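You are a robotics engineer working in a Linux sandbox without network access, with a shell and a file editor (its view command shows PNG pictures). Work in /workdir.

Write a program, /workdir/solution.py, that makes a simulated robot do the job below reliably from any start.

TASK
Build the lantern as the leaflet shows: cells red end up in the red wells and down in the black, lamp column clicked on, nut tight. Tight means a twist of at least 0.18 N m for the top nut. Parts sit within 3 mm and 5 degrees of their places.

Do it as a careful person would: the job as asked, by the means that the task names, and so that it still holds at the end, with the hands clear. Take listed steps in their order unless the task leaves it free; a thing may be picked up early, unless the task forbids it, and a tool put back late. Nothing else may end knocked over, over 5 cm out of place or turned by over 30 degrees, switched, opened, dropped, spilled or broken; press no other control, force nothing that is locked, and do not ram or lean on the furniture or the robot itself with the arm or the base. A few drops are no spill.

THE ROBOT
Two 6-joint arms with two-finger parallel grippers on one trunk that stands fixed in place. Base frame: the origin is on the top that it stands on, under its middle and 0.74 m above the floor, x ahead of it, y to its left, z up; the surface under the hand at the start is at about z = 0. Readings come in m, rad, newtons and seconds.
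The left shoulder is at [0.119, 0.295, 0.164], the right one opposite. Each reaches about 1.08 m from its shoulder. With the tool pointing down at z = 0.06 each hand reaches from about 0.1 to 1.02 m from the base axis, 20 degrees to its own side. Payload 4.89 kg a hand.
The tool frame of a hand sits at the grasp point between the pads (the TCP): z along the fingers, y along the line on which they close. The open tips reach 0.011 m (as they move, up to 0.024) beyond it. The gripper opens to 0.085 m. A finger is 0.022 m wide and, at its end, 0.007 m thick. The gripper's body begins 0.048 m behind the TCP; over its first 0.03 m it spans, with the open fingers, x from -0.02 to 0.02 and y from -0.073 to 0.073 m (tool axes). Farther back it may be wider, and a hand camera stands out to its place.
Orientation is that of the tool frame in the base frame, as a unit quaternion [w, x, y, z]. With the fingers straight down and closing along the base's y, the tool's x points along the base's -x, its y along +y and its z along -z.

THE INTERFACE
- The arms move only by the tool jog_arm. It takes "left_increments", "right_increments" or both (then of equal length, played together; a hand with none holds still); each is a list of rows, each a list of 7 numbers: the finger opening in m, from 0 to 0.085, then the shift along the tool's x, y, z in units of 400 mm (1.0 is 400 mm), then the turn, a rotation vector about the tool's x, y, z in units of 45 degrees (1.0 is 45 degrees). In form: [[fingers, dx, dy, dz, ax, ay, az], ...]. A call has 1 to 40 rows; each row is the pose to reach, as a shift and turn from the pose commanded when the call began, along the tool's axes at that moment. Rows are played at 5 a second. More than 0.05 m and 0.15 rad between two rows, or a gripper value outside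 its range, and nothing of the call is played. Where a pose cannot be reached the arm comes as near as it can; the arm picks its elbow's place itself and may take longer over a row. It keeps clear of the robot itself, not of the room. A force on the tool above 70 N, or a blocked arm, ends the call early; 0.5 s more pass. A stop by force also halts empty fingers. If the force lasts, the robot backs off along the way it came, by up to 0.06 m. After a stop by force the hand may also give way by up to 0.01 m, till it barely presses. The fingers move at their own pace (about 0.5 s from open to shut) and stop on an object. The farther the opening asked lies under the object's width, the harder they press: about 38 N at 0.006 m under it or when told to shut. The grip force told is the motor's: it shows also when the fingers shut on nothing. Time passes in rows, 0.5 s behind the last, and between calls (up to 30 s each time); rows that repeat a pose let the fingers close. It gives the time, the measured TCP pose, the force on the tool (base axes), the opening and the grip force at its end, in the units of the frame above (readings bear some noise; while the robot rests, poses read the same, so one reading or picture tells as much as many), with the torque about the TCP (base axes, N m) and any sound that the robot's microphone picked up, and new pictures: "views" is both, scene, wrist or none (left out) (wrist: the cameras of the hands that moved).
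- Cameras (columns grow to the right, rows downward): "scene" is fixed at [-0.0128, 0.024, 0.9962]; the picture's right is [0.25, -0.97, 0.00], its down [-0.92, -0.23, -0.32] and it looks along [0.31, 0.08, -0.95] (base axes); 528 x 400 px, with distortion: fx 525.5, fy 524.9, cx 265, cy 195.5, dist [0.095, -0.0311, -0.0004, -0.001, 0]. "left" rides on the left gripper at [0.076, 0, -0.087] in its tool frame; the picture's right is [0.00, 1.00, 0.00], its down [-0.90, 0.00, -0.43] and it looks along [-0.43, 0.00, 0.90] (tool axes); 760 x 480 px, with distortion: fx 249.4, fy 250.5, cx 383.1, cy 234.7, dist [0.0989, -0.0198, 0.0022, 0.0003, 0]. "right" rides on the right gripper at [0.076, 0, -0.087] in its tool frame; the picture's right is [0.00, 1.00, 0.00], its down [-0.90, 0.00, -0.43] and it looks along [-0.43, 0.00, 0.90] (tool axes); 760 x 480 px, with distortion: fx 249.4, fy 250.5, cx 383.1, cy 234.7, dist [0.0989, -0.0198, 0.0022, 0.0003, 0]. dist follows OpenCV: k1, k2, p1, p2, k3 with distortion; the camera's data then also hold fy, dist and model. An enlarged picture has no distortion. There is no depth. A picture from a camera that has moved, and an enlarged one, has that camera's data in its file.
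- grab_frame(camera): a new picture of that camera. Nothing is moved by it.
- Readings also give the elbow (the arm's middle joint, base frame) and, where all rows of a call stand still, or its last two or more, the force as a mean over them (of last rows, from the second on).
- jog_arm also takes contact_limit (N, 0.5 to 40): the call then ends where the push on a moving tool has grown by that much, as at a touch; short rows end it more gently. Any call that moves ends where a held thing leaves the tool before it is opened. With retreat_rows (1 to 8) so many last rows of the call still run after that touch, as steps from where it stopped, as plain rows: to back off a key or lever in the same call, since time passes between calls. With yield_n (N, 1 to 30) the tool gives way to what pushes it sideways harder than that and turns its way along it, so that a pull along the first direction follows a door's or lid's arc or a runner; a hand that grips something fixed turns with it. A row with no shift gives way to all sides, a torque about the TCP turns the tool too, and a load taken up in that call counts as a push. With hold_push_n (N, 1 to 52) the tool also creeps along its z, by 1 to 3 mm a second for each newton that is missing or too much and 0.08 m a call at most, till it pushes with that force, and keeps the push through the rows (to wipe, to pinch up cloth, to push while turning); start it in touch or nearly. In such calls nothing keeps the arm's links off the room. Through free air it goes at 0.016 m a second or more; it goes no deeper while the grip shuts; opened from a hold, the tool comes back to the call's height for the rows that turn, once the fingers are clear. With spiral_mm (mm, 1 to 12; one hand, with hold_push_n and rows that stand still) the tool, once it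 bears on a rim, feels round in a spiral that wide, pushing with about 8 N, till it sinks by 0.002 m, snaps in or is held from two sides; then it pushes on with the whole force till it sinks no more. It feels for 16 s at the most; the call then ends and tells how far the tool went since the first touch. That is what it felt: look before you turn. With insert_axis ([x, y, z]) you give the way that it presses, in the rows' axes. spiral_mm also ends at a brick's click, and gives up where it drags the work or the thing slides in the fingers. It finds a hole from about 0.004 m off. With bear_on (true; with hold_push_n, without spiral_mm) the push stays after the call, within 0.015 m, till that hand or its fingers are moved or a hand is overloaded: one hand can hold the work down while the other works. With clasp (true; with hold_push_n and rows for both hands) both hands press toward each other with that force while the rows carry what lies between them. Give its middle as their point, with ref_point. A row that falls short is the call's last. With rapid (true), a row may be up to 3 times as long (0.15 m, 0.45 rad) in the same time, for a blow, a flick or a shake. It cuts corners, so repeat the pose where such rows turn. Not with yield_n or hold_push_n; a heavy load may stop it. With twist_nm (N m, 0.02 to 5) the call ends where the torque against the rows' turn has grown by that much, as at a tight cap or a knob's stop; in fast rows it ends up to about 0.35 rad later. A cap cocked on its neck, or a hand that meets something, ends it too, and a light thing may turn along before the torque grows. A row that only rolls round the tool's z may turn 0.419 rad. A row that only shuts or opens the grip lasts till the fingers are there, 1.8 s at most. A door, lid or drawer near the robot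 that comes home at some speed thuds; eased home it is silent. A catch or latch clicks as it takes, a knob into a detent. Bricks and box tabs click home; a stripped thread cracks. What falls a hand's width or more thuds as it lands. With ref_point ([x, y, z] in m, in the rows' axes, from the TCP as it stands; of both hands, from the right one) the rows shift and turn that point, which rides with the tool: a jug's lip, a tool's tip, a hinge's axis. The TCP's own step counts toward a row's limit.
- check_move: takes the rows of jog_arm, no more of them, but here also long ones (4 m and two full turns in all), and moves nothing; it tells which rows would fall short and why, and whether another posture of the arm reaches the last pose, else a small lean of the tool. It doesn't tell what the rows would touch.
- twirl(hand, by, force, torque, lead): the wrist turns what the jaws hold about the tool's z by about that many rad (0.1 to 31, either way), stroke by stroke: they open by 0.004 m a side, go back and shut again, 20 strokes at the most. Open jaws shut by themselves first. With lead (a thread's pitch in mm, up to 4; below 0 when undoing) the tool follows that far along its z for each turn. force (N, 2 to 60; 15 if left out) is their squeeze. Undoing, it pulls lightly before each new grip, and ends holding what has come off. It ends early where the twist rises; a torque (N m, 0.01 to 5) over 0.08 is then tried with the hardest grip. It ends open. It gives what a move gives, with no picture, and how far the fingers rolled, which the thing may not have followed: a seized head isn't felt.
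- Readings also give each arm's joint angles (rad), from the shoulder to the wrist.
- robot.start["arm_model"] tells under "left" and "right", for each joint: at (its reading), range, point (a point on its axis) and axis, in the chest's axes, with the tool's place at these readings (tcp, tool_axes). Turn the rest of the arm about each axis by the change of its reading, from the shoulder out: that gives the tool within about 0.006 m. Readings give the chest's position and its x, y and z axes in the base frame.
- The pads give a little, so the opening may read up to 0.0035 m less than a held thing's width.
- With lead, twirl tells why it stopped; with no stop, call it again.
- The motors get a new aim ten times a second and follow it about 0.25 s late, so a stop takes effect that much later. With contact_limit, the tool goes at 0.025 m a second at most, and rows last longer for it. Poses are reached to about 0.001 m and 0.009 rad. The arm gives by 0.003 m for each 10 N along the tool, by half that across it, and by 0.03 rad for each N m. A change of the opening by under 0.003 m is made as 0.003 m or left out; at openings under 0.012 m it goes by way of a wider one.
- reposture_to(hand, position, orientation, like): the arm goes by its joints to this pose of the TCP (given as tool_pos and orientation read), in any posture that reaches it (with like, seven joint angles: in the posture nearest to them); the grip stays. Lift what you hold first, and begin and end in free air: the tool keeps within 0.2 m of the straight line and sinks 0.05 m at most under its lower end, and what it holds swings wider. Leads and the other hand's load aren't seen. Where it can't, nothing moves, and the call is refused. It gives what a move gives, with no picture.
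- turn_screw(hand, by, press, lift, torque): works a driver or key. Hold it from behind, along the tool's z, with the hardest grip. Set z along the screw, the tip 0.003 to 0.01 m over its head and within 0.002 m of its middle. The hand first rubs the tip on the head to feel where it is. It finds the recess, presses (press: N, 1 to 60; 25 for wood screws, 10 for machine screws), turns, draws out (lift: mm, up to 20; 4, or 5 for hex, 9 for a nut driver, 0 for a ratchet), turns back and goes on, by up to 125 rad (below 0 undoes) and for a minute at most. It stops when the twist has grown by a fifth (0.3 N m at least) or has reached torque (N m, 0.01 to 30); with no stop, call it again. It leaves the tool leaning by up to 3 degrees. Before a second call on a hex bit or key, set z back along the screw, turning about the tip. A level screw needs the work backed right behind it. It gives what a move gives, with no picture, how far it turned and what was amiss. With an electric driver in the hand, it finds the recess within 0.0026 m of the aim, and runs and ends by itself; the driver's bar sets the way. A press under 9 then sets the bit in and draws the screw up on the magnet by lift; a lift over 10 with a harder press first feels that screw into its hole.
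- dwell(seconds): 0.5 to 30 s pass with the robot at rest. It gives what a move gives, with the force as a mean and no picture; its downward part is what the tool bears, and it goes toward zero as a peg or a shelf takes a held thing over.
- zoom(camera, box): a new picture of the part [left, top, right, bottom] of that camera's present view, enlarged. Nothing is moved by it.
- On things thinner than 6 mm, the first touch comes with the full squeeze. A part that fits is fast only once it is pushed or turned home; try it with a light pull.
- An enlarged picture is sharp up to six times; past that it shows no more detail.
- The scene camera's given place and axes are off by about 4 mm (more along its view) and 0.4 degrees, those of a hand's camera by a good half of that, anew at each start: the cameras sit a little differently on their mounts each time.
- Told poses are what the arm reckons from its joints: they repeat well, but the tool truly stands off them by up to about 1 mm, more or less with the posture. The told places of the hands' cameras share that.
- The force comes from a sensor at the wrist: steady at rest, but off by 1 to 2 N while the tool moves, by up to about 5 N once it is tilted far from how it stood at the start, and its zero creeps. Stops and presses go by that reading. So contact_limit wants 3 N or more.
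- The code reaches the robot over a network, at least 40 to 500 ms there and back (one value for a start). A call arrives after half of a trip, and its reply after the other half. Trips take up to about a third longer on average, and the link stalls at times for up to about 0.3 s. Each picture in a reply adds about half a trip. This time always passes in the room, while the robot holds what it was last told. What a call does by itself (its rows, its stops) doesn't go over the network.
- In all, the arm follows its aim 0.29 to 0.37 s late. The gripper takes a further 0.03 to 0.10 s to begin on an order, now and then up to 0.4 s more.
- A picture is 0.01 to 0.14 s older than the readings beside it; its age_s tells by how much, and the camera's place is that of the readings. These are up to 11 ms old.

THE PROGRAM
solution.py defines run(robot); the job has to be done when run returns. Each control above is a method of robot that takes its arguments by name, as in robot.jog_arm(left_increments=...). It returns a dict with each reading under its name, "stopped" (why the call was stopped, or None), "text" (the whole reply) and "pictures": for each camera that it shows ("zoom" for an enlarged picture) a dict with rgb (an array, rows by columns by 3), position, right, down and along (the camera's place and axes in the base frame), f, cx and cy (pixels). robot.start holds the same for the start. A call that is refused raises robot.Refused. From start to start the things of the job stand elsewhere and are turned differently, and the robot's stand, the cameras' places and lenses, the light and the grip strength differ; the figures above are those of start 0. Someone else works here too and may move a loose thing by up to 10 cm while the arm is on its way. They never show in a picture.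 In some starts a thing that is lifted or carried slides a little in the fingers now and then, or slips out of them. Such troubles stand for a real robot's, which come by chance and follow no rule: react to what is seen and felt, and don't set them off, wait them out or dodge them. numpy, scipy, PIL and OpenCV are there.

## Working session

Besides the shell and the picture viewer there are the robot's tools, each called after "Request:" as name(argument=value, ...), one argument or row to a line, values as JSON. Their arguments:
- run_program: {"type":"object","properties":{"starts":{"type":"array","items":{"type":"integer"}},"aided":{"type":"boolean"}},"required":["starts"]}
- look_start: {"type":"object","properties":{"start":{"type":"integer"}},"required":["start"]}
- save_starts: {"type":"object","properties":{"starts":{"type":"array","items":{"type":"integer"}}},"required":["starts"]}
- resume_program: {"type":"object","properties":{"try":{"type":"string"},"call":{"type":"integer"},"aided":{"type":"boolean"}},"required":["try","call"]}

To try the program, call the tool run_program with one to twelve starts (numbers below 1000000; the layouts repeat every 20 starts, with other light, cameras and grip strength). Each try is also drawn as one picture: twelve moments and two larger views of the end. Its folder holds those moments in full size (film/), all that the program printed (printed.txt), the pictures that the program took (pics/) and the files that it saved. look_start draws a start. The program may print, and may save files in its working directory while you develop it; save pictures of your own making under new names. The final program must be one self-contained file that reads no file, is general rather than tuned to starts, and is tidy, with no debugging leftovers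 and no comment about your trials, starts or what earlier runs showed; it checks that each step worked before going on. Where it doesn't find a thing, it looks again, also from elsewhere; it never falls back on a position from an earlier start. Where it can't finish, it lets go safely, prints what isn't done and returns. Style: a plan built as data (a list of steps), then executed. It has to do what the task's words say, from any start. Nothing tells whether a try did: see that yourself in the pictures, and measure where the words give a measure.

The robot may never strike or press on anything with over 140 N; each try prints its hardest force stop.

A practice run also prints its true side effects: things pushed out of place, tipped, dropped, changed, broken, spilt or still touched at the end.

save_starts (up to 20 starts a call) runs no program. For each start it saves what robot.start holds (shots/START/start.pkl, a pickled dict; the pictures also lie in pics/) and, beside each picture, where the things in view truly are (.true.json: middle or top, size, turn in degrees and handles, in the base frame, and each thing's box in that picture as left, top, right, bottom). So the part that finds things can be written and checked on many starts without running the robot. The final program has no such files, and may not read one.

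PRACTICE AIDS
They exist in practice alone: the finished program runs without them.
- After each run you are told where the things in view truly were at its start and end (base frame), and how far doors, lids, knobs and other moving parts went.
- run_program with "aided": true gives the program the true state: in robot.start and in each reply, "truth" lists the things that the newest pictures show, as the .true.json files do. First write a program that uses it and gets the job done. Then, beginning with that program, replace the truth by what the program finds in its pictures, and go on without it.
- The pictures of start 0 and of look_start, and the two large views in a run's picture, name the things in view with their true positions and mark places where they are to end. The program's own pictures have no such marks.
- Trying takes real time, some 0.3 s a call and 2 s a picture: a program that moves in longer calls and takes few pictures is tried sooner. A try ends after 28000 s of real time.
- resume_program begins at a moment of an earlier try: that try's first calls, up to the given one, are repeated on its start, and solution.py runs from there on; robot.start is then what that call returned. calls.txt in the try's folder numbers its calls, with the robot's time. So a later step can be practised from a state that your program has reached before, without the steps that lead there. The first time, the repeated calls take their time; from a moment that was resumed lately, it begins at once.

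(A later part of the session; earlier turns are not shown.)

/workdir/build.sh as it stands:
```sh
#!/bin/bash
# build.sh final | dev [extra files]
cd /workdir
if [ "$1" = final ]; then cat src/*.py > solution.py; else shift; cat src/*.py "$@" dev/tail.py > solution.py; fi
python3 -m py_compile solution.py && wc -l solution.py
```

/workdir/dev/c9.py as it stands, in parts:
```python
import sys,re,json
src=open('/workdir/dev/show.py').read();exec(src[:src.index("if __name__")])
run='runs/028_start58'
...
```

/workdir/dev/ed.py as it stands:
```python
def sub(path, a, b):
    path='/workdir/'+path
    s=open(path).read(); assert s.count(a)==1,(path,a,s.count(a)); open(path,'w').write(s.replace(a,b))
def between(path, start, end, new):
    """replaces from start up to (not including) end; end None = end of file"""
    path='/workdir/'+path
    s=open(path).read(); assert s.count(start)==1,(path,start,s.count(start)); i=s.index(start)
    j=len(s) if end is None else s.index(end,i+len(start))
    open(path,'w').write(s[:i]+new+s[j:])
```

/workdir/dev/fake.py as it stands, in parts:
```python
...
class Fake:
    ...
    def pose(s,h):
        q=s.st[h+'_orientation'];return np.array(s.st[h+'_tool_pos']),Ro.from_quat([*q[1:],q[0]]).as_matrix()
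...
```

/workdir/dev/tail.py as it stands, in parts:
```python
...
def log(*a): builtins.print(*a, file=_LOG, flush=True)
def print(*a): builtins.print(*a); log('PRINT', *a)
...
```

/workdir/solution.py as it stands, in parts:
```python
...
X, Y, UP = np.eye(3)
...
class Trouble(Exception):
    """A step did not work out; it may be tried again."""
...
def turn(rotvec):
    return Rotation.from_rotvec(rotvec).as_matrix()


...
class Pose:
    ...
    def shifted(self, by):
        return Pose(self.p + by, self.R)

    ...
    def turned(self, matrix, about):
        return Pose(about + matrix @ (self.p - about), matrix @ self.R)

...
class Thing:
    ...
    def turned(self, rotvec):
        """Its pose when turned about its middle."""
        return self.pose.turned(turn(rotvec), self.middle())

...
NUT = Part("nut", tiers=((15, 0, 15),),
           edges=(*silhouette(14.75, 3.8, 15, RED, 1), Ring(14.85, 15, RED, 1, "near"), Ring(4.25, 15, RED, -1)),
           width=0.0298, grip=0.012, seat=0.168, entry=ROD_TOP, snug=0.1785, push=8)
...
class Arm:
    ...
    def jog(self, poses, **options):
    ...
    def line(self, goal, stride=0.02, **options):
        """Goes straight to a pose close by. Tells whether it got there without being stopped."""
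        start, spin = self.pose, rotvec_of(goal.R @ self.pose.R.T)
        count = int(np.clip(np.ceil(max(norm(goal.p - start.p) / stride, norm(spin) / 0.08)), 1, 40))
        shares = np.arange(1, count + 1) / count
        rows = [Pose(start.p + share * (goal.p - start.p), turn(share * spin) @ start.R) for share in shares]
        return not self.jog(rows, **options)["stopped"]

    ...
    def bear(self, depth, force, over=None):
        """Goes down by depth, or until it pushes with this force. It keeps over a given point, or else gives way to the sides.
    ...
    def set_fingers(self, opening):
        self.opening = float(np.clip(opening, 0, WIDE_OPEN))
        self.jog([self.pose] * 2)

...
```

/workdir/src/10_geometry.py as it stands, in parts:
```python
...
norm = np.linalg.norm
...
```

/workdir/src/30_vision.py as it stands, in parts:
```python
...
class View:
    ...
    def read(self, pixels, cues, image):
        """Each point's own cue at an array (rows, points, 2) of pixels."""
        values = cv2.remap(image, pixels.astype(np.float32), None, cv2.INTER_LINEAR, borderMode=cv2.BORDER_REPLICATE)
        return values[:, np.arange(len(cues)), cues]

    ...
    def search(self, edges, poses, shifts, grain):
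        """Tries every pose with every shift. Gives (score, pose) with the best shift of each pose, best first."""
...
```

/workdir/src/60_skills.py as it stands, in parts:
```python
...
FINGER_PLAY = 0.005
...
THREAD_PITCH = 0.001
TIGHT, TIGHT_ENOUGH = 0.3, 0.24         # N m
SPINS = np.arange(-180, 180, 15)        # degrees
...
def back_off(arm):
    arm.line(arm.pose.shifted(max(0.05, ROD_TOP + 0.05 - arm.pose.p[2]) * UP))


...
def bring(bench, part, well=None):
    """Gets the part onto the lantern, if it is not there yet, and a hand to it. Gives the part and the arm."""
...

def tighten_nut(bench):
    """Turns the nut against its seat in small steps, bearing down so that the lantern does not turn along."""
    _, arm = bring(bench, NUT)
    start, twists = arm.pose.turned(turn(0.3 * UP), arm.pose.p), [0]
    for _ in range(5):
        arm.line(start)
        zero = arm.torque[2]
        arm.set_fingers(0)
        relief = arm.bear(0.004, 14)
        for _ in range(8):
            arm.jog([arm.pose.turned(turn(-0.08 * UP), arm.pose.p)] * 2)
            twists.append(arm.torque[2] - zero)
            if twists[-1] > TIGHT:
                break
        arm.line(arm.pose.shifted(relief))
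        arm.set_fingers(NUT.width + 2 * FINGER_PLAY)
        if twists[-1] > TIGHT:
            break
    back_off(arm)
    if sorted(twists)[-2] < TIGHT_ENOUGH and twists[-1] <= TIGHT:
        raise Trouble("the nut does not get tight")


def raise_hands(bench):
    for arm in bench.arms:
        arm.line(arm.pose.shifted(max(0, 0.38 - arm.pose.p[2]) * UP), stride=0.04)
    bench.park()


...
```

Request:
run_program(
  starts=[100,102,103,104,105,108,109,113,114,115,116,119],
  aided=true,
)

```text
start 100: the program ran to its end; ended at 921 s after 528 calls; force stops 0; side effects: none; picture: runs/032_start100/film.png
truly, at the start (base frame, m): lantern base middle [0.258, 0.071, 0.091], turned -7.0 degrees; lantern cell middle [0.21, 0.335, 0.031], turned -180.0 degrees; lantern cell middle [0.21, 0.275, 0.031], turned -180.0 degrees; lantern cell middle [0.27, 0.335, 0.031], turned -180.0 degrees; lantern cell middle [0.27, 0.275, 0.031], turned -180.0 degrees; cell cover middle [0.237, -0.092, 0.032], turned 180.0 degrees; reflector cone middle [0.24, 0.22, 0.014], turned -180.0 degrees; lantern globe middle [0.235, -0.215, 0.044], turned 180.0 degrees; lantern hood middle [0.361, -0.13, 0.022], turned 180.0 degrees; lamp column middle [0.33, 0.335, 0.026], turned -180.0 degrees; top nut middle [0.33, 0.235, 0.014], turned -180.0 degrees; lantern leaflet middle [0.579, 0.133, 0.133], turned -82.0 degrees; blue shorts middle [0.371, 0.591, 0.034], its own corners (two of the hem, then the upper outer ends) [[0.381, 0.637, 0.001], [0.252, 0.628, 0.001], [0.253, 0.524, 0.005], [0.401, 0.498, 0.002]], the middle of its top edge [0.295, 0.571, 0.001], 18% lying open; globe tray middle [0.295, -0.15, 0.007], turned -90.0 degrees
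truly, at the end (base frame, m): lantern base middle [0.169, 0.084, 0.091], turned -6.0 degrees; cell cover middle [0.169, 0.083, 0.06], turned 151.0 degrees; reflector cone middle [0.169, 0.083, 0.134], turned 179.0 degrees; lantern globe middle [0.169, 0.083, 0.105], turned -170.0 degrees; lantern hood middle [0.169, 0.084, 0.152], turned -166.0 degrees; lamp column middle [0.169, 0.083, 0.106], turned 164.0 degrees; top nut middle [0.169, 0.084, 0.175], turned 154.0 degrees
calibrate the left camera: the left camera has too few good views of the base

start 102: the program ran to its end; ended at 1103 s after 548 calls; force stops 0; side effects: none; picture: runs/032_start102/film.png
truly, at the start (base frame, m): lantern base middle [0.263, -0.004, 0.091], turned -160.0 degrees; lantern cell middle [0.16, 0.235, 0.031], turned -180.0 degrees; lantern cell middle [0.16, 0.175, 0.031], turned -180.0 degrees; lantern cell middle [0.22, 0.235, 0.031], turned -180.0 degrees; lantern cell middle [0.22, 0.175, 0.031], turned -180.0 degrees; cell cover middle [0.187, -0.192, 0.032], turned -180.0 degrees; reflector cone middle [0.19, 0.12, 0.014], turned -180.0 degrees; lantern globe middle [0.186, -0.315, 0.044], turned -180.0 degrees; lantern hood middle [0.311, -0.229, 0.022], turned -180.0 degrees; lamp column middle [0.28, 0.235, 0.026], turned -180.0 degrees; top nut middle [0.28, 0.135, 0.014], turned -180.0 degrees; lantern leaflet middle [0.515, -0.01, 0.133], turned -84.0 degrees; blue shorts middle [0.321, 0.491, 0.034], its own corners (two of the hem, then the upper outer ends) [[0.331, 0.537, 0.001], [0.202, 0.528, 0.001], [0.203, 0.424, 0.005], [0.351, 0.398, 0.002]], the middle of its top edge [0.245, 0.471, 0.001], 18% lying open
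truly, at the end (base frame, m): lantern base middle [0.323, -0.051, 0.091], turned -163.0 degrees; cell cover middle [0.322, -0.051, 0.06], turned -154.0 degrees; lantern globe middle [0.322, -0.051, 0.105], turned -113.0 degrees; lantern hood middle [0.323, -0.051, 0.152], turned -169.0 degrees; lamp column middle [0.322, -0.051, 0.106], turned 162.0 degrees; top nut middle [0.323, -0.051, 0.175], turned 140.0 degrees
calibrate the left camera: the left camera has too few good views of the base

start 103: the program ran to its end; ended at 1043 s after 582 calls; force stops 0; side effects: none; picture: runs/032_start103/film.png
truly, at the start (base frame, m): lantern base middle [0.315, 0.022, 0.091], turned 73.0 degrees; lantern cell middle [0.258, 0.279, 0.031], turned -180.0 degrees; lantern cell middle [0.258, 0.219, 0.031], turned -180.0 degrees; lantern cell middle [0.318, 0.279, 0.031], turned -180.0 degrees; lantern cell middle [0.318, 0.219, 0.031], turned -180.0 degrees; cell cover middle [0.287, -0.142, 0.032], turned 180.0 degrees; reflector cone middle [0.288, 0.164, 0.014], turned -180.0 degrees; lantern globe middle [0.285, -0.265, 0.044], turned 180.0 degrees; lantern hood middle [0.411, -0.18, 0.022], turned 180.0 degrees; lamp column middle [0.378, 0.279, 0.026], turned -180.0 degrees; top nut middle [0.378, 0.179, 0.014], turned -180.0 degrees; lantern leaflet middle [0.631, 0.078, 0.133], turned -102.0 degrees; blue shorts middle [0.421, 0.541, 0.034], its own corners (two of the hem, then the upper outer ends) [[0.431, 0.587, 0.001], [0.302, 0.578, 0.001], [0.303, 0.473, 0.005], [0.451, 0.448, 0.002]], the middle of its top edge [0.345, 0.521, 0.001], 18% lying open; globe tray middle [0.345, -0.2, 0.007], turned -90.0 degrees; cell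 tray middle [0.318, 0.224, 0.007], turned -90.0 degrees
truly, at the end (base frame, m): lantern base middle [0.313, 0.02, 0.091], turned 67.0 degrees; cell cover middle [0.312, 0.021, 0.06], turned -171.0 degrees; reflector cone middle [0.312, 0.02, 0.134], turned 173.0 degrees; lantern globe middle [0.312, 0.021, 0.105], turned -173.0 degrees; lantern hood middle [0.313, 0.021, 0.152], turned -176.0 degrees; lamp column middle [0.312, 0.021, 0.106], turned -155.0 degrees; top nut middle [0.313, 0.02, 0.175], turned 145.0 degrees
cell into the first black well, red end down: the cell slipped out of the right hand
cell into the second black well, red end down: the cell slipped out of the left hand
lamp column clicked on: the lamp column is not where it was

start 104: the program ran to its end; ended at 1125 s after 530 calls; force stops 0; side effects: none; picture: runs/032_start104/film.png
truly, at the start (base frame, m): lantern base middle [0.217, -0.054, 0.091], turned -17.0 degrees; lantern cell middle [0.21, 0.185, 0.031], turned 180.0 degrees; lantern cell middle [0.21, 0.125, 0.031], turned 180.0 degrees; lantern cell middle [0.27, 0.185, 0.031], turned 180.0 degrees; lantern cell middle [0.27, 0.125, 0.031], turned 180.0 degrees; cell cover middle [0.237, -0.242, 0.032], turned 180.0 degrees; reflector cone middle [0.24, 0.07, 0.014], turned 180.0 degrees; lantern globe middle [0.235, -0.365, 0.044], turned 180.0 degrees; lantern hood middle [0.361, -0.28, 0.022], turned 180.0 degrees; lamp column middle [0.33, 0.185, 0.026], turned 180.0 degrees; top nut middle [0.33, 0.085, 0.014], turned 180.0 degrees; lantern leaflet middle [0.579, -0.126, 0.133], turned -92.0 degrees; globe tray middle [0.295, -0.3, 0.007], turned -90.0 degrees; blue shorts middle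 [0.371, 0.441, 0.034], its own corners (two of the hem, then the upper outer ends) [[0.381, 0.487, 0.001], [0.252, 0.478, 0.001], [0.253, 0.373, 0.005], [0.401, 0.348, 0.002]], the middle of its top edge [0.295, 0.421, 0.001], 18% lying open; cell tray middle [0.27, 0.13, 0.007], turned -90.0 degrees
truly, at the end (base frame, m): lantern base middle [0.218, -0.056, 0.091], turned -21.0 degrees; cell cover middle [0.218, -0.056, 0.06], turned -168.0 degrees; lantern globe middle [0.218, -0.055, 0.105], turned 177.0 degrees; lantern hood middle [0.218, -0.056, 0.152], turned 177.0 degrees; top nut middle [0.218, -0.056, 0.175], turned 155.0 degrees

start 105: the program ran to its end; ended at 875 s after 495 calls; force stops 0; side effects: none; picture: runs/032_start105/film.png
truly, at the start (base frame, m): lantern base middle [0.231, 0.049, 0.091], turned -177.0 degrees; lantern cell middle [0.26, 0.335, 0.031], turned 180.0 degrees; lantern cell middle [0.26, 0.275, 0.031], turned 180.0 degrees; lantern cell middle [0.32, 0.335, 0.031], turned 180.0 degrees; lantern cell middle [0.32, 0.275, 0.031], turned 180.0 degrees; cell cover middle [0.286, -0.098, 0.032], turned 178.0 degrees; reflector cone middle [0.29, 0.22, 0.014], turned 180.0 degrees; lantern globe middle [0.281, -0.221, 0.044], turned 178.0 degrees; lantern hood middle [0.409, -0.14, 0.022], turned 178.0 degrees; lamp column middle [0.38, 0.335, 0.026], turned 180.0 degrees; top nut middle [0.38, 0.235, 0.014], turned 180.0 degrees; blue shorts middle [0.421, 0.591, 0.034], its own corners (two of the hem, then the upper outer ends) [[0.432, 0.637, 0.001], [0.302, 0.628, 0.001], [0.303, 0.523, 0.005], [0.451, 0.498, 0.002]], the middle of its top edge [0.345, 0.571, 0.001], 18% lying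 open; lantern leaflet middle [0.618, 0.104, 0.133], turned -83.0 degrees; globe tray middle [0.343, -0.158, 0.007], turned -92.0 degrees; cell tray middle [0.32, 0.28, 0.007], turned -90.0 degrees
truly, at the end (base frame, m): lantern base middle [0.233, 0.048, 0.091], turned -179.0 degrees; cell cover middle [0.232, 0.048, 0.06], turned -168.0 degrees; lantern globe middle [0.232, 0.048, 0.105], turned -171.0 degrees; lantern hood middle [0.233, 0.048, 0.152], turned 179.0 degrees; lamp column middle [0.232, 0.048, 0.106], turned 162.0 degrees; top nut middle [0.233, 0.048, 0.175], turned 156.0 degrees

start 108: the program ran to its end; ended at 923 s after 512 calls; force stops 0; side effects: none; picture: runs/032_start108/film.png
truly, at the start (base frame, m): lantern base middle [0.329, 0.026, 0.091], turned 33.0 degrees; lantern cell middle [0.26, 0.285, 0.031], turned 180.0 degrees; lantern cell middle [0.26, 0.225, 0.031], turned 180.0 degrees; lantern cell middle [0.32, 0.285, 0.031], turned 180.0 degrees; lantern cell middle [0.32, 0.225, 0.031], turned 180.0 degrees; cell cover middle [0.278, -0.155, 0.032], turned -176.0 degrees; reflector cone middle [0.29, 0.17, 0.014], turned 180.0 degrees; lantern globe middle [0.284, -0.277, 0.044], turned -176.0 degrees; lantern hood middle [0.404, -0.184, 0.022], turned -176.0 degrees; lamp column middle [0.38, 0.285, 0.026], turned 180.0 degrees; top nut middle [0.38, 0.185, 0.014], turned 180.0 degrees; lantern leaflet middle [0.619, -0.058, 0.133], turned -91.0 degrees; blue shorts middle [0.421, 0.541, 0.034], its own corners (two of the hem, then the upper outer ends) [[0.431, 0.587, 0.001], [0.302, 0.578, 0.001], [0.303, 0.473, 0.005], [0.451, 0.448, 0.002]], the middle of its top edge [0.345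, 0.521, 0.001], 18% lying open; globe tray middle [0.34, -0.209, 0.007], turned -86.0 degrees; cell tray middle [0.32, 0.23, 0.007], turned -90.0 degrees
truly, at the end (base frame, m): lantern base middle [0.33, 0.027, 0.091], turned 31.0 degrees; cell cover middle [0.33, 0.027, 0.06], turned -159.0 degrees; lantern globe middle [0.33, 0.026, 0.105], turned -170.0 degrees; lantern hood middle [0.329, 0.027, 0.152], turned -167.0 degrees; lamp column middle [0.33, 0.027, 0.106], turned -153.0 degrees; top nut middle [0.33, 0.027, 0.175], turned 150.0 degrees

start 109: the program ran to its end; ended at 929 s after 537 calls; force stops 0; side effects: none; picture: runs/032_start109/film.png
truly, at the start (base frame, m): lantern base middle [0.185, -0.069, 0.091], turned -104.0 degrees; lantern cell middle [0.21, 0.185, 0.031], turned 180.0 degrees; lantern cell middle [0.21, 0.125, 0.031], turned 180.0 degrees; lantern cell middle [0.27, 0.185, 0.031], turned 180.0 degrees; lantern cell middle [0.27, 0.125, 0.031], turned 180.0 degrees; cell cover middle [0.237, -0.242, 0.032], turned 180.0 degrees; reflector cone middle [0.24, 0.07, 0.014], turned 180.0 degrees; lantern globe middle [0.235, -0.365, 0.044], turned 180.0 degrees; lantern hood middle [0.361, -0.28, 0.022], turned 180.0 degrees; lamp column middle [0.33, 0.185, 0.026], turned 180.0 degrees; top nut middle [0.33, 0.085, 0.014], turned 180.0 degrees; lantern leaflet middle [0.575, -0.038, 0.133], turned -95.0 degrees; blue shorts middle [0.371, 0.441, 0.034], its own corners (two of the hem, then the upper outer ends) [[0.381, 0.487, 0.001], [0.252, 0.478, 0.001], [0.253, 0.373, 0.005], [0.401, 0.348, 0.002]], the middle of its top edge [0.295, 0.421, 0.001], 18% lying open; cell tray middle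 [0.27, 0.13, 0.007], turned -90.0 degrees
truly, at the end (base frame, m): lantern base middle [0.183, -0.068, 0.091], turned -110.0 degrees; cell cover middle [0.183, -0.067, 0.06], turned 174.0 degrees; lantern hood middle [0.182, -0.067, 0.152], turned 177.0 degrees; top nut middle [0.183, -0.068, 0.175], turned 135.0 degrees
cover over the cells: the cover is not where it was

start 113: the program ran to its end; ended at 1059 s after 518 calls; force stops 0; side effects: none; picture: runs/032_start113/film.png
truly, at the start (base frame, m): lantern base middle [0.347, -0.018, 0.091], turned -54.0 degrees; lantern cell middle [0.26, 0.235, 0.031], turned -180.0 degrees; lantern cell middle [0.26, 0.175, 0.031], turned -180.0 degrees; lantern cell middle [0.32, 0.235, 0.031], turned -180.0 degrees; lantern cell middle [0.32, 0.175, 0.031], turned -180.0 degrees; cell cover middle [0.281, -0.186, 0.032], turned -178.0 degrees; reflector cone middle [0.29, 0.12, 0.014], turned -180.0 degrees; lantern globe middle [0.284, -0.309, 0.044], turned -178.0 degrees; lantern hood middle [0.407, -0.22, 0.022], turned -178.0 degrees; lamp column middle [0.38, 0.235, 0.026], turned -180.0 degrees; top nut middle [0.38, 0.135, 0.014], turned -180.0 degrees; lantern leaflet middle [0.594, 0.079, 0.133], turned -89.0 degrees; cell tray middle [0.32, 0.18, 0.007], turned -90.0 degrees; blue shorts middle [0.421, 0.491, 0.034], its own corners (two of the hem, then the upper outer ends) [[0.431, 0.537, 0.001], [0.302, 0.528, 0.001], [0.303, 0.424, 0.005], [0.451, 0.398, 0.002]], the middle of its top edge [0.345, 0.471, 0.001], 18% lying open; globe tray middle [0.341, -0.242, 0.007], turned -88.0 degrees
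truly, at the end (base frame, m): lantern base middle [0.345, -0.018, 0.091], turned -56.0 degrees; cell cover middle [0.344, -0.018, 0.06], turned -178.0 degrees; lantern globe middle [0.344, -0.017, 0.105], turned -176.0 degrees; lantern hood middle [0.345, -0.018, 0.152], turned -180.0 degrees; lamp column middle [0.344, -0.018, 0.106], turned -167.0 degrees; top nut middle [0.345, -0.018, 0.175], turned 147.0 degrees

start 114: the program ran to its end; ended at 995 s after 523 calls; force stops 0; side effects: none; picture: runs/032_start114/film.png
truly, at the start (base frame, m): lantern base middle [0.317, 0.127, 0.091], turned -168.0 degrees; lantern cell middle [0.26, 0.385, 0.031], turned 180.0 degrees; lantern cell middle [0.26, 0.325, 0.031], turned 180.0 degrees; lantern cell middle [0.32, 0.385, 0.031], turned 180.0 degrees; lantern cell middle [0.32, 0.325, 0.031], turned 180.0 degrees; cell cover middle [0.278, -0.04, 0.032], turned -179.0 degrees; reflector cone middle [0.29, 0.27, 0.014], turned 180.0 degrees; lantern globe middle [0.278, -0.164, 0.044], turned -179.0 degrees; lantern hood middle [0.403, -0.077, 0.022], turned -179.0 degrees; lamp column middle [0.38, 0.385, 0.026], turned 180.0 degrees; top nut middle [0.38, 0.285, 0.014], turned 180.0 degrees; lantern leaflet middle [0.621, 0.089, 0.133], turned -87.0 degrees; blue shorts middle [0.421, 0.641, 0.034], its own corners (two of the hem, then the upper outer ends) [[0.432, 0.687, 0.001], [0.302, 0.678, 0.001], [0.303, 0.573, 0.005], [0.451, 0.548, 0.002]], the middle of its top edge [0.345, 0.621, 0.001], 18% lying open; globe tray middle [0.337, -0.098, 0.007], turned -89.0 degrees; cell tray middle [0.32, 0.33, 0.007], turned -90.0 degrees
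truly, at the end (base frame, m): lantern base middle [0.315, 0.127, 0.091], turned -171.0 degrees; cell cover middle [0.315, 0.126, 0.06], turned -130.0 degrees; lantern globe middle [0.315, 0.126, 0.105], turned -176.0 degrees; lantern hood middle [0.315, 0.127, 0.152], turned -174.0 degrees; lamp column middle [0.315, 0.126, 0.106], turned -154.0 degrees; top nut middle [0.315, 0.127, 0.175], turned 139.0 degrees

start 115: the program ran to its end; ended at 956 s after 487 calls; force stops 0; side effects: none; picture: runs/032_start115/film.png
truly, at the start (base frame, m): lantern base middle [0.344, -0.032, 0.091], turned 31.0 degrees; lantern cell middle [0.26, 0.235, 0.031], turned -180.0 degrees; lantern cell middle [0.26, 0.175, 0.031], turned -180.0 degrees; lantern cell middle [0.32, 0.235, 0.031], turned -180.0 degrees; lantern cell middle [0.32, 0.175, 0.031], turned -180.0 degrees; cell cover middle [0.287, -0.192, 0.032], turned 180.0 degrees; reflector cone middle [0.29, 0.12, 0.014], turned -180.0 degrees; lantern globe middle [0.285, -0.315, 0.044], turned 180.0 degrees; lantern hood middle [0.411, -0.23, 0.022], turned 180.0 degrees; lamp column middle [0.38, 0.235, 0.026], turned -180.0 degrees; top nut middle [0.38, 0.135, 0.014], turned -180.0 degrees; lantern leaflet middle [0.596, -0.002, 0.133], turned -92.0 degrees; blue shorts middle [0.421, 0.491, 0.034], its own corners (two of the hem, then the upper outer ends) [[0.431, 0.537, 0.001], [0.302, 0.528, 0.001], [0.303, 0.424, 0.005], [0.451, 0.398, 0.002]], the middle of its top edge [0.345, 0.471, 0.001], 18% lying open; globe tray middle [0.345, -0.25, 0.007], turned -90.0 degrees
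truly, at the end (base frame, m): lantern base middle [0.344, -0.033, 0.091], turned 28.0 degrees; cell cover middle [0.345, -0.033, 0.06], turned -166.0 degrees; lantern globe middle [0.345, -0.034, 0.105], turned -176.0 degrees; lantern hood middle [0.344, -0.033, 0.152], turned 178.0 degrees; top nut middle [0.344, -0.033, 0.175], turned 139.0 degrees

start 116: the program ran to its end; ended at 950 s after 509 calls; force stops 0; side effects: none; picture: runs/032_start116/film.png
truly, at the start (base frame, m): lantern base middle [0.238, 0.046, 0.091], turned -73.0 degrees; lantern cell middle [0.26, 0.285, 0.031], turned 180.0 degrees; lantern cell middle [0.26, 0.225, 0.031], turned 180.0 degrees; lantern cell middle [0.32, 0.285, 0.031], turned 180.0 degrees; lantern cell middle [0.32, 0.225, 0.031], turned 180.0 degrees; cell cover middle [0.289, -0.153, 0.032], turned -178.0 degrees; reflector cone middle [0.29, 0.17, 0.014], turned 180.0 degrees; lantern globe middle [0.291, -0.276, 0.044], turned -178.0 degrees; lantern hood middle [0.414, -0.187, 0.022], turned -178.0 degrees; lamp column middle [0.38, 0.285, 0.026], turned 180.0 degrees; top nut middle [0.38, 0.185, 0.014], turned 180.0 degrees; lantern leaflet middle [0.611, -0.037, 0.133], turned -89.0 degrees; blue shorts middle [0.421, 0.541, 0.034], its own corners (two of the hem, then the upper outer ends) [[0.431, 0.587, 0.001], [0.302, 0.578, 0.001], [0.303, 0.473, 0.005], [0.451, 0.448, 0.002]], the middle of its top edge [0.345, 0.521, 0.001], 18% lying open; globe tray middle [0.349, -0.209, 0.007], turned -88.0 degrees; cell tray middle [0.32, 0.23, 0.007], turned -90.0 degrees
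truly, at the end (base frame, m): lantern base middle [0.238, 0.045, 0.091], turned -76.0 degrees; cell cover middle [0.237, 0.046, 0.06], turned -106.0 degrees; lantern globe middle [0.238, 0.045, 0.105], turned -165.0 degrees; lantern hood middle [0.238, 0.045, 0.152], turned 178.0 degrees; lamp column middle [0.237, 0.046, 0.106], turned -170.0 degrees; top nut middle [0.238, 0.045, 0.175], turned 147.0 degrees

start 119: the program ran to its end; ended at 1019 s after 528 calls; force stops 0; side effects: none; picture: runs/032_start119/film.png
truly, at the start (base frame, m): lantern base middle [0.321, 0.042, 0.091], turned -101.0 degrees; lantern cell middle [0.26, 0.285, 0.031], turned -180.0 degrees; lantern cell middle [0.26, 0.225, 0.031], turned -180.0 degrees; lantern cell middle [0.32, 0.285, 0.031], turned -180.0 degrees; lantern cell middle [0.32, 0.225, 0.031], turned -180.0 degrees; cell cover middle [0.279, -0.144, 0.032], turned -179.0 degrees; reflector cone middle [0.29, 0.17, 0.014], turned -180.0 degrees; lantern globe middle [0.279, -0.268, 0.044], turned -179.0 degrees; lantern hood middle [0.403, -0.18, 0.022], turned -179.0 degrees; lamp column middle [0.38, 0.285, 0.026], turned -180.0 degrees; top nut middle [0.38, 0.185, 0.014], turned -180.0 degrees; lantern leaflet middle [0.614, -0.006, 0.133], turned -83.0 degrees; blue shorts middle [0.421, 0.541, 0.034], its own corners (two of the hem, then the upper outer ends) [[0.431, 0.587, 0.001], [0.302, 0.578, 0.001], [0.303, 0.474, 0.005], [0.451, 0.448, 0.002]], the middle of its top edge [0.345, 0.521, 0.001], 18% lying open; globe tray middle [0.338, -0.201, 0.007], turned -89.0 degrees; cell tray middle [0.32, 0.23, 0.007], turned -90.0 degrees
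truly, at the end (base frame, m): lantern base middle [0.319, 0.041, 0.091], turned -111.0 degrees; cell cover middle [0.319, 0.041, 0.06], turned -174.0 degrees; lantern globe middle [0.318, 0.041, 0.105], turned -176.0 degrees; lantern hood middle [0.319, 0.041, 0.152], turned -173.0 degrees; top nut middle [0.319, 0.04, 0.175], turned 124.0 degrees
```

```bash
cd /workdir; cat > dev/ev2.py <<'E'
import sys,re,numpy as np
for run in sys.argv[1:]:
    L=open(run+'/log.txt').read().split('\n');step='';low=[];tw=[];cells=None;heard=[];sp=[];fmax=0
    for l in L:
        if l.startswith('STATE'): step=l.split(' ',2)[2]
        m=re.match(r'\s*check_(\w+) \w+ (.*?)pic#(\d+) share ([\d.]+)',l)
        if m and float(m[4])<{'base':.45,'top':.45,'load':.5,'place':.55}[m[1]]: low.append(f"{m[1]}/{step[:5]}{m[4]}#{m[3]}")
        m=re.match(r'\s+#(\d+) .* F\[(.*?)\] T\[(.*?)\] gap',l)
        if m:
            fmax=max(fmax,np.linalg.norm(np.array(m[2].split(),float)))
            if step=='nut tight': tw.append(round(float(m[3].split()[2])))
            if 'spiral' in l: sp.append(step[:8])
            if "'heard'" in l: heard.append(step[:4]+':'+re.search(r"'heard': '(.*?)'",l)[1][-14:])
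        if 'TRUTH' in l and step.startswith('cover'): cells=l
    c=re.findall(r'(\w+)\[([^\]]*)\]\[([^\]]*)\]t(\d+)y(\S+)',cells);b=[x for x in c if x[0]=='base'][0];bp=np.array(b[1].split(),float);out=[]
    for x in c:
        if x[0]=='cell':
            d=np.array(x[1].split(),float)-bp;out.append(f"r{np.hypot(*d):.0f}@{(np.degrees(np.arctan2(d[1],d[0]))-float(b[4])-45+20)%360-20:.0f}z{x[2].split()[0][:-1]}t{x[3]}")
    print(run[-3:],*sorted(out,key=lambda s:float(s.split('@')[1].split('z')[0])),'tw',sorted(tw)[-3:],f'F{fmax:.0f}',heard,sp or '',*low)
E
python3 dev/ev2.py runs/032_*
```

```text
100 r28@-1z12t0 r30@90z12t178 r30@180z12t0 r28@269z12t180 tw [26, 30, 36] F52 ['lamp:snap'] 
102 r30@-1z12t1 r29@90z12t180 r29@180z12t0 r28@272z12t180 tw [25, 29, 35] F54 ['lamp:snap'] 
103 r30@0z12t0 r29@89z12t180 r29@181z12t1 r30@270z12t179 tw [27, 30, 35] F51 ['lamp:snap'] 
104 r30@0z12t1 r30@90z12t179 r29@179z12t0 r29@271z12t178 tw [24, 25, 33] F49 ['lamp:snap'] 
105 r29@-2z12t0 r28@90z12t180 r29@181z12t0 r29@268z12t179 tw [28, 32, 33] F49 ['lamp:snap'] 
108 r29@-0z12t0 r29@90z12t180 r29@180z12t0 r30@270z12t178 tw [17, 20, 30] F51 ['lamp:snap'] 
109 r29@-1z12t0 r29@89z12t179 r29@181z12t0 r29@273z12t179 tw [22, 25, 32] F52 ['lamp:snap'] 
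113 r29@-1z12t1 r28@89z12t179 r28@181z12t0 r30@271z12t178 tw [29, 31, 41] F49 ['lamp:snap'] 
114 r28@-0z12t0 r29@91z12t179 r29@181z12t0 r29@268z12t179 tw [25, 28, 34] F53 ['lamp:snap'] 
115 r29@-0z12t0 r30@90z12t180 r29@180z12t0 r30@270z12t178 tw [25, 26, 32] F51 ['lamp:snap'] 
116 r30@-0z12t0 r29@89z12t179 r29@179z12t0 r30@270z12t178 tw [21, 22, 30] F52 ['lamp:snap']  place/cover0.53#291
119 r29@-0z12t0 r29@90z12t179 r29@180z12t0 r29@271z12t180 tw [24, 24, 32] F51 ['lamp:snap'] 
```

```bash
cd /workdir && for r in runs/032_*; do awk '/STATE .* nut tight/{f=1} /STATE .* hands clear/{f=0} f' $r/log.txt | python3 -c "
import sys,re
o=[]
for l in sys.stdin:
    m=re.match(r'\s+#(\d+) .* x(\d+) .*F\[(.*?)\] T\[(.*?)\] gap([\d.]+)/([\d.]+)',l)
    if m: o.append(('' if float(m[6])>10 else 'o')+str(round(float(m[4].split()[2]))))
print('$r'[-3:],*o[2:])"; done
```

```text
100 o2 o2 o2 2 7 6 16 19 22 25 26 30 36 26 o2 o0
102 o3 o1 o2 1 1 2 1 19 21 23 19 16 9 18 25 -2 o1 o3 2 1 0 15 29 35 2 o-1 o0
103 o-2 o1 o1 0 -1 0 8 14 17 21 19 22 17 24 1 o-1 o1 -4 -3 -5 12 27 26 30 35 4 o-1 o-1
104 o-1 o0 o1 0 -4 -2 10 15 13 13 12 21 19 25 -2 o-2 o0 -1 -3 -6 10 24 33 3 o0 o-1
105 o2 o3 o3 3 4 7 15 12 16 18 27 28 32 33 8 o1 o0
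108 o0 o0 o-1 0 -1 1 11 11 16 17 20 30 6 o-1 o-2
109 o-3 o0 o-1 1 0 -1 12 12 15 21 22 15 11 19 0 o-3 o-3 -2 -3 1 2 22 25 32 1 o-2 o-4
113 o1 o0 o0 0 2 0 8 6 14 17 20 15 26 25 4 o3 o3 2 1 -1 17 29 29 31 41 2 o0 o0
114 o1 o2 o2 3 4 4 6 11 12 19 22 22 25 28 34 9 o2 o0
115 o2 o1 1 4 4 12 11 18 19 22 25 26 32 22 o0 o0
116 o-2 o-3 o-2 o-1 0 -2 -4 11 12 17 22 21 30 7 o-2 o-3
119 o0 o-2 -2 -1 1 0 8 2 4 7 8 8 10 1 o-2 o-1 -1 -1 0 14 18 23 22 13 17 23 24 4 o-3 o-2 -2 -4 -4 -4 12 24 32 -5 o-3 o-3
```

```bash
cd /workdir && cat > /tmp/e.py <<'E'
import sys;sys.path.insert(0,'/workdir/dev')
from ed import sub,between
S='src/60_skills.py'
between(S,'def tighten_nut','def raise_hands','''def tighten_nut(bench):
    """Turns the nut against its seat in small steps, bearing down so that the lantern does not turn along."""
    _, arm = bring(bench, NUT)
    start, readings, twist = arm.pose.turned(turn(0.3 * UP), arm.pose.p), [0], 0
    for _ in range(5):
        arm.line(start)
        zero = arm.torque[2]
        arm.set_fingers(0)
        relief = arm.bear(0.004, 14)
        for _ in range(8):
            arm.jog([arm.pose.turned(turn(-0.08 * UP), arm.pose.p)] * 2)
            readings.append(arm.torque[2] - zero)
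            twist = max(twist, np.mean(readings[-2:]))
            if twist > TIGHT:
                break
        arm.line(arm.pose.shifted(relief))
        arm.set_fingers(NUT.width + 2 * FINGER_PLAY)
        if twist > TIGHT:
            break
    back_off(arm)
    if twist < TIGHT_ENOUGH:
        raise Trouble("the nut does not get tight")
    print(f"The nut is tight at {twist:.2f} N m.")


''')
sub(S,"TIGHT, TIGHT_ENOUGH = 0.3, 0.24         # N m","TIGHT, TIGHT_ENOUGH = 0.28, 0.23        # N m")
E
python3 /tmp/e.py; ./build.sh final; grep -n -i -E "open\(|truth|pickle|start [0-9]|trial|debug" solution.py; md5sum solution.py
```

```text
1756 solution.py
a478ac20cff17902a6afb78dbb50ca48  solution.py
```

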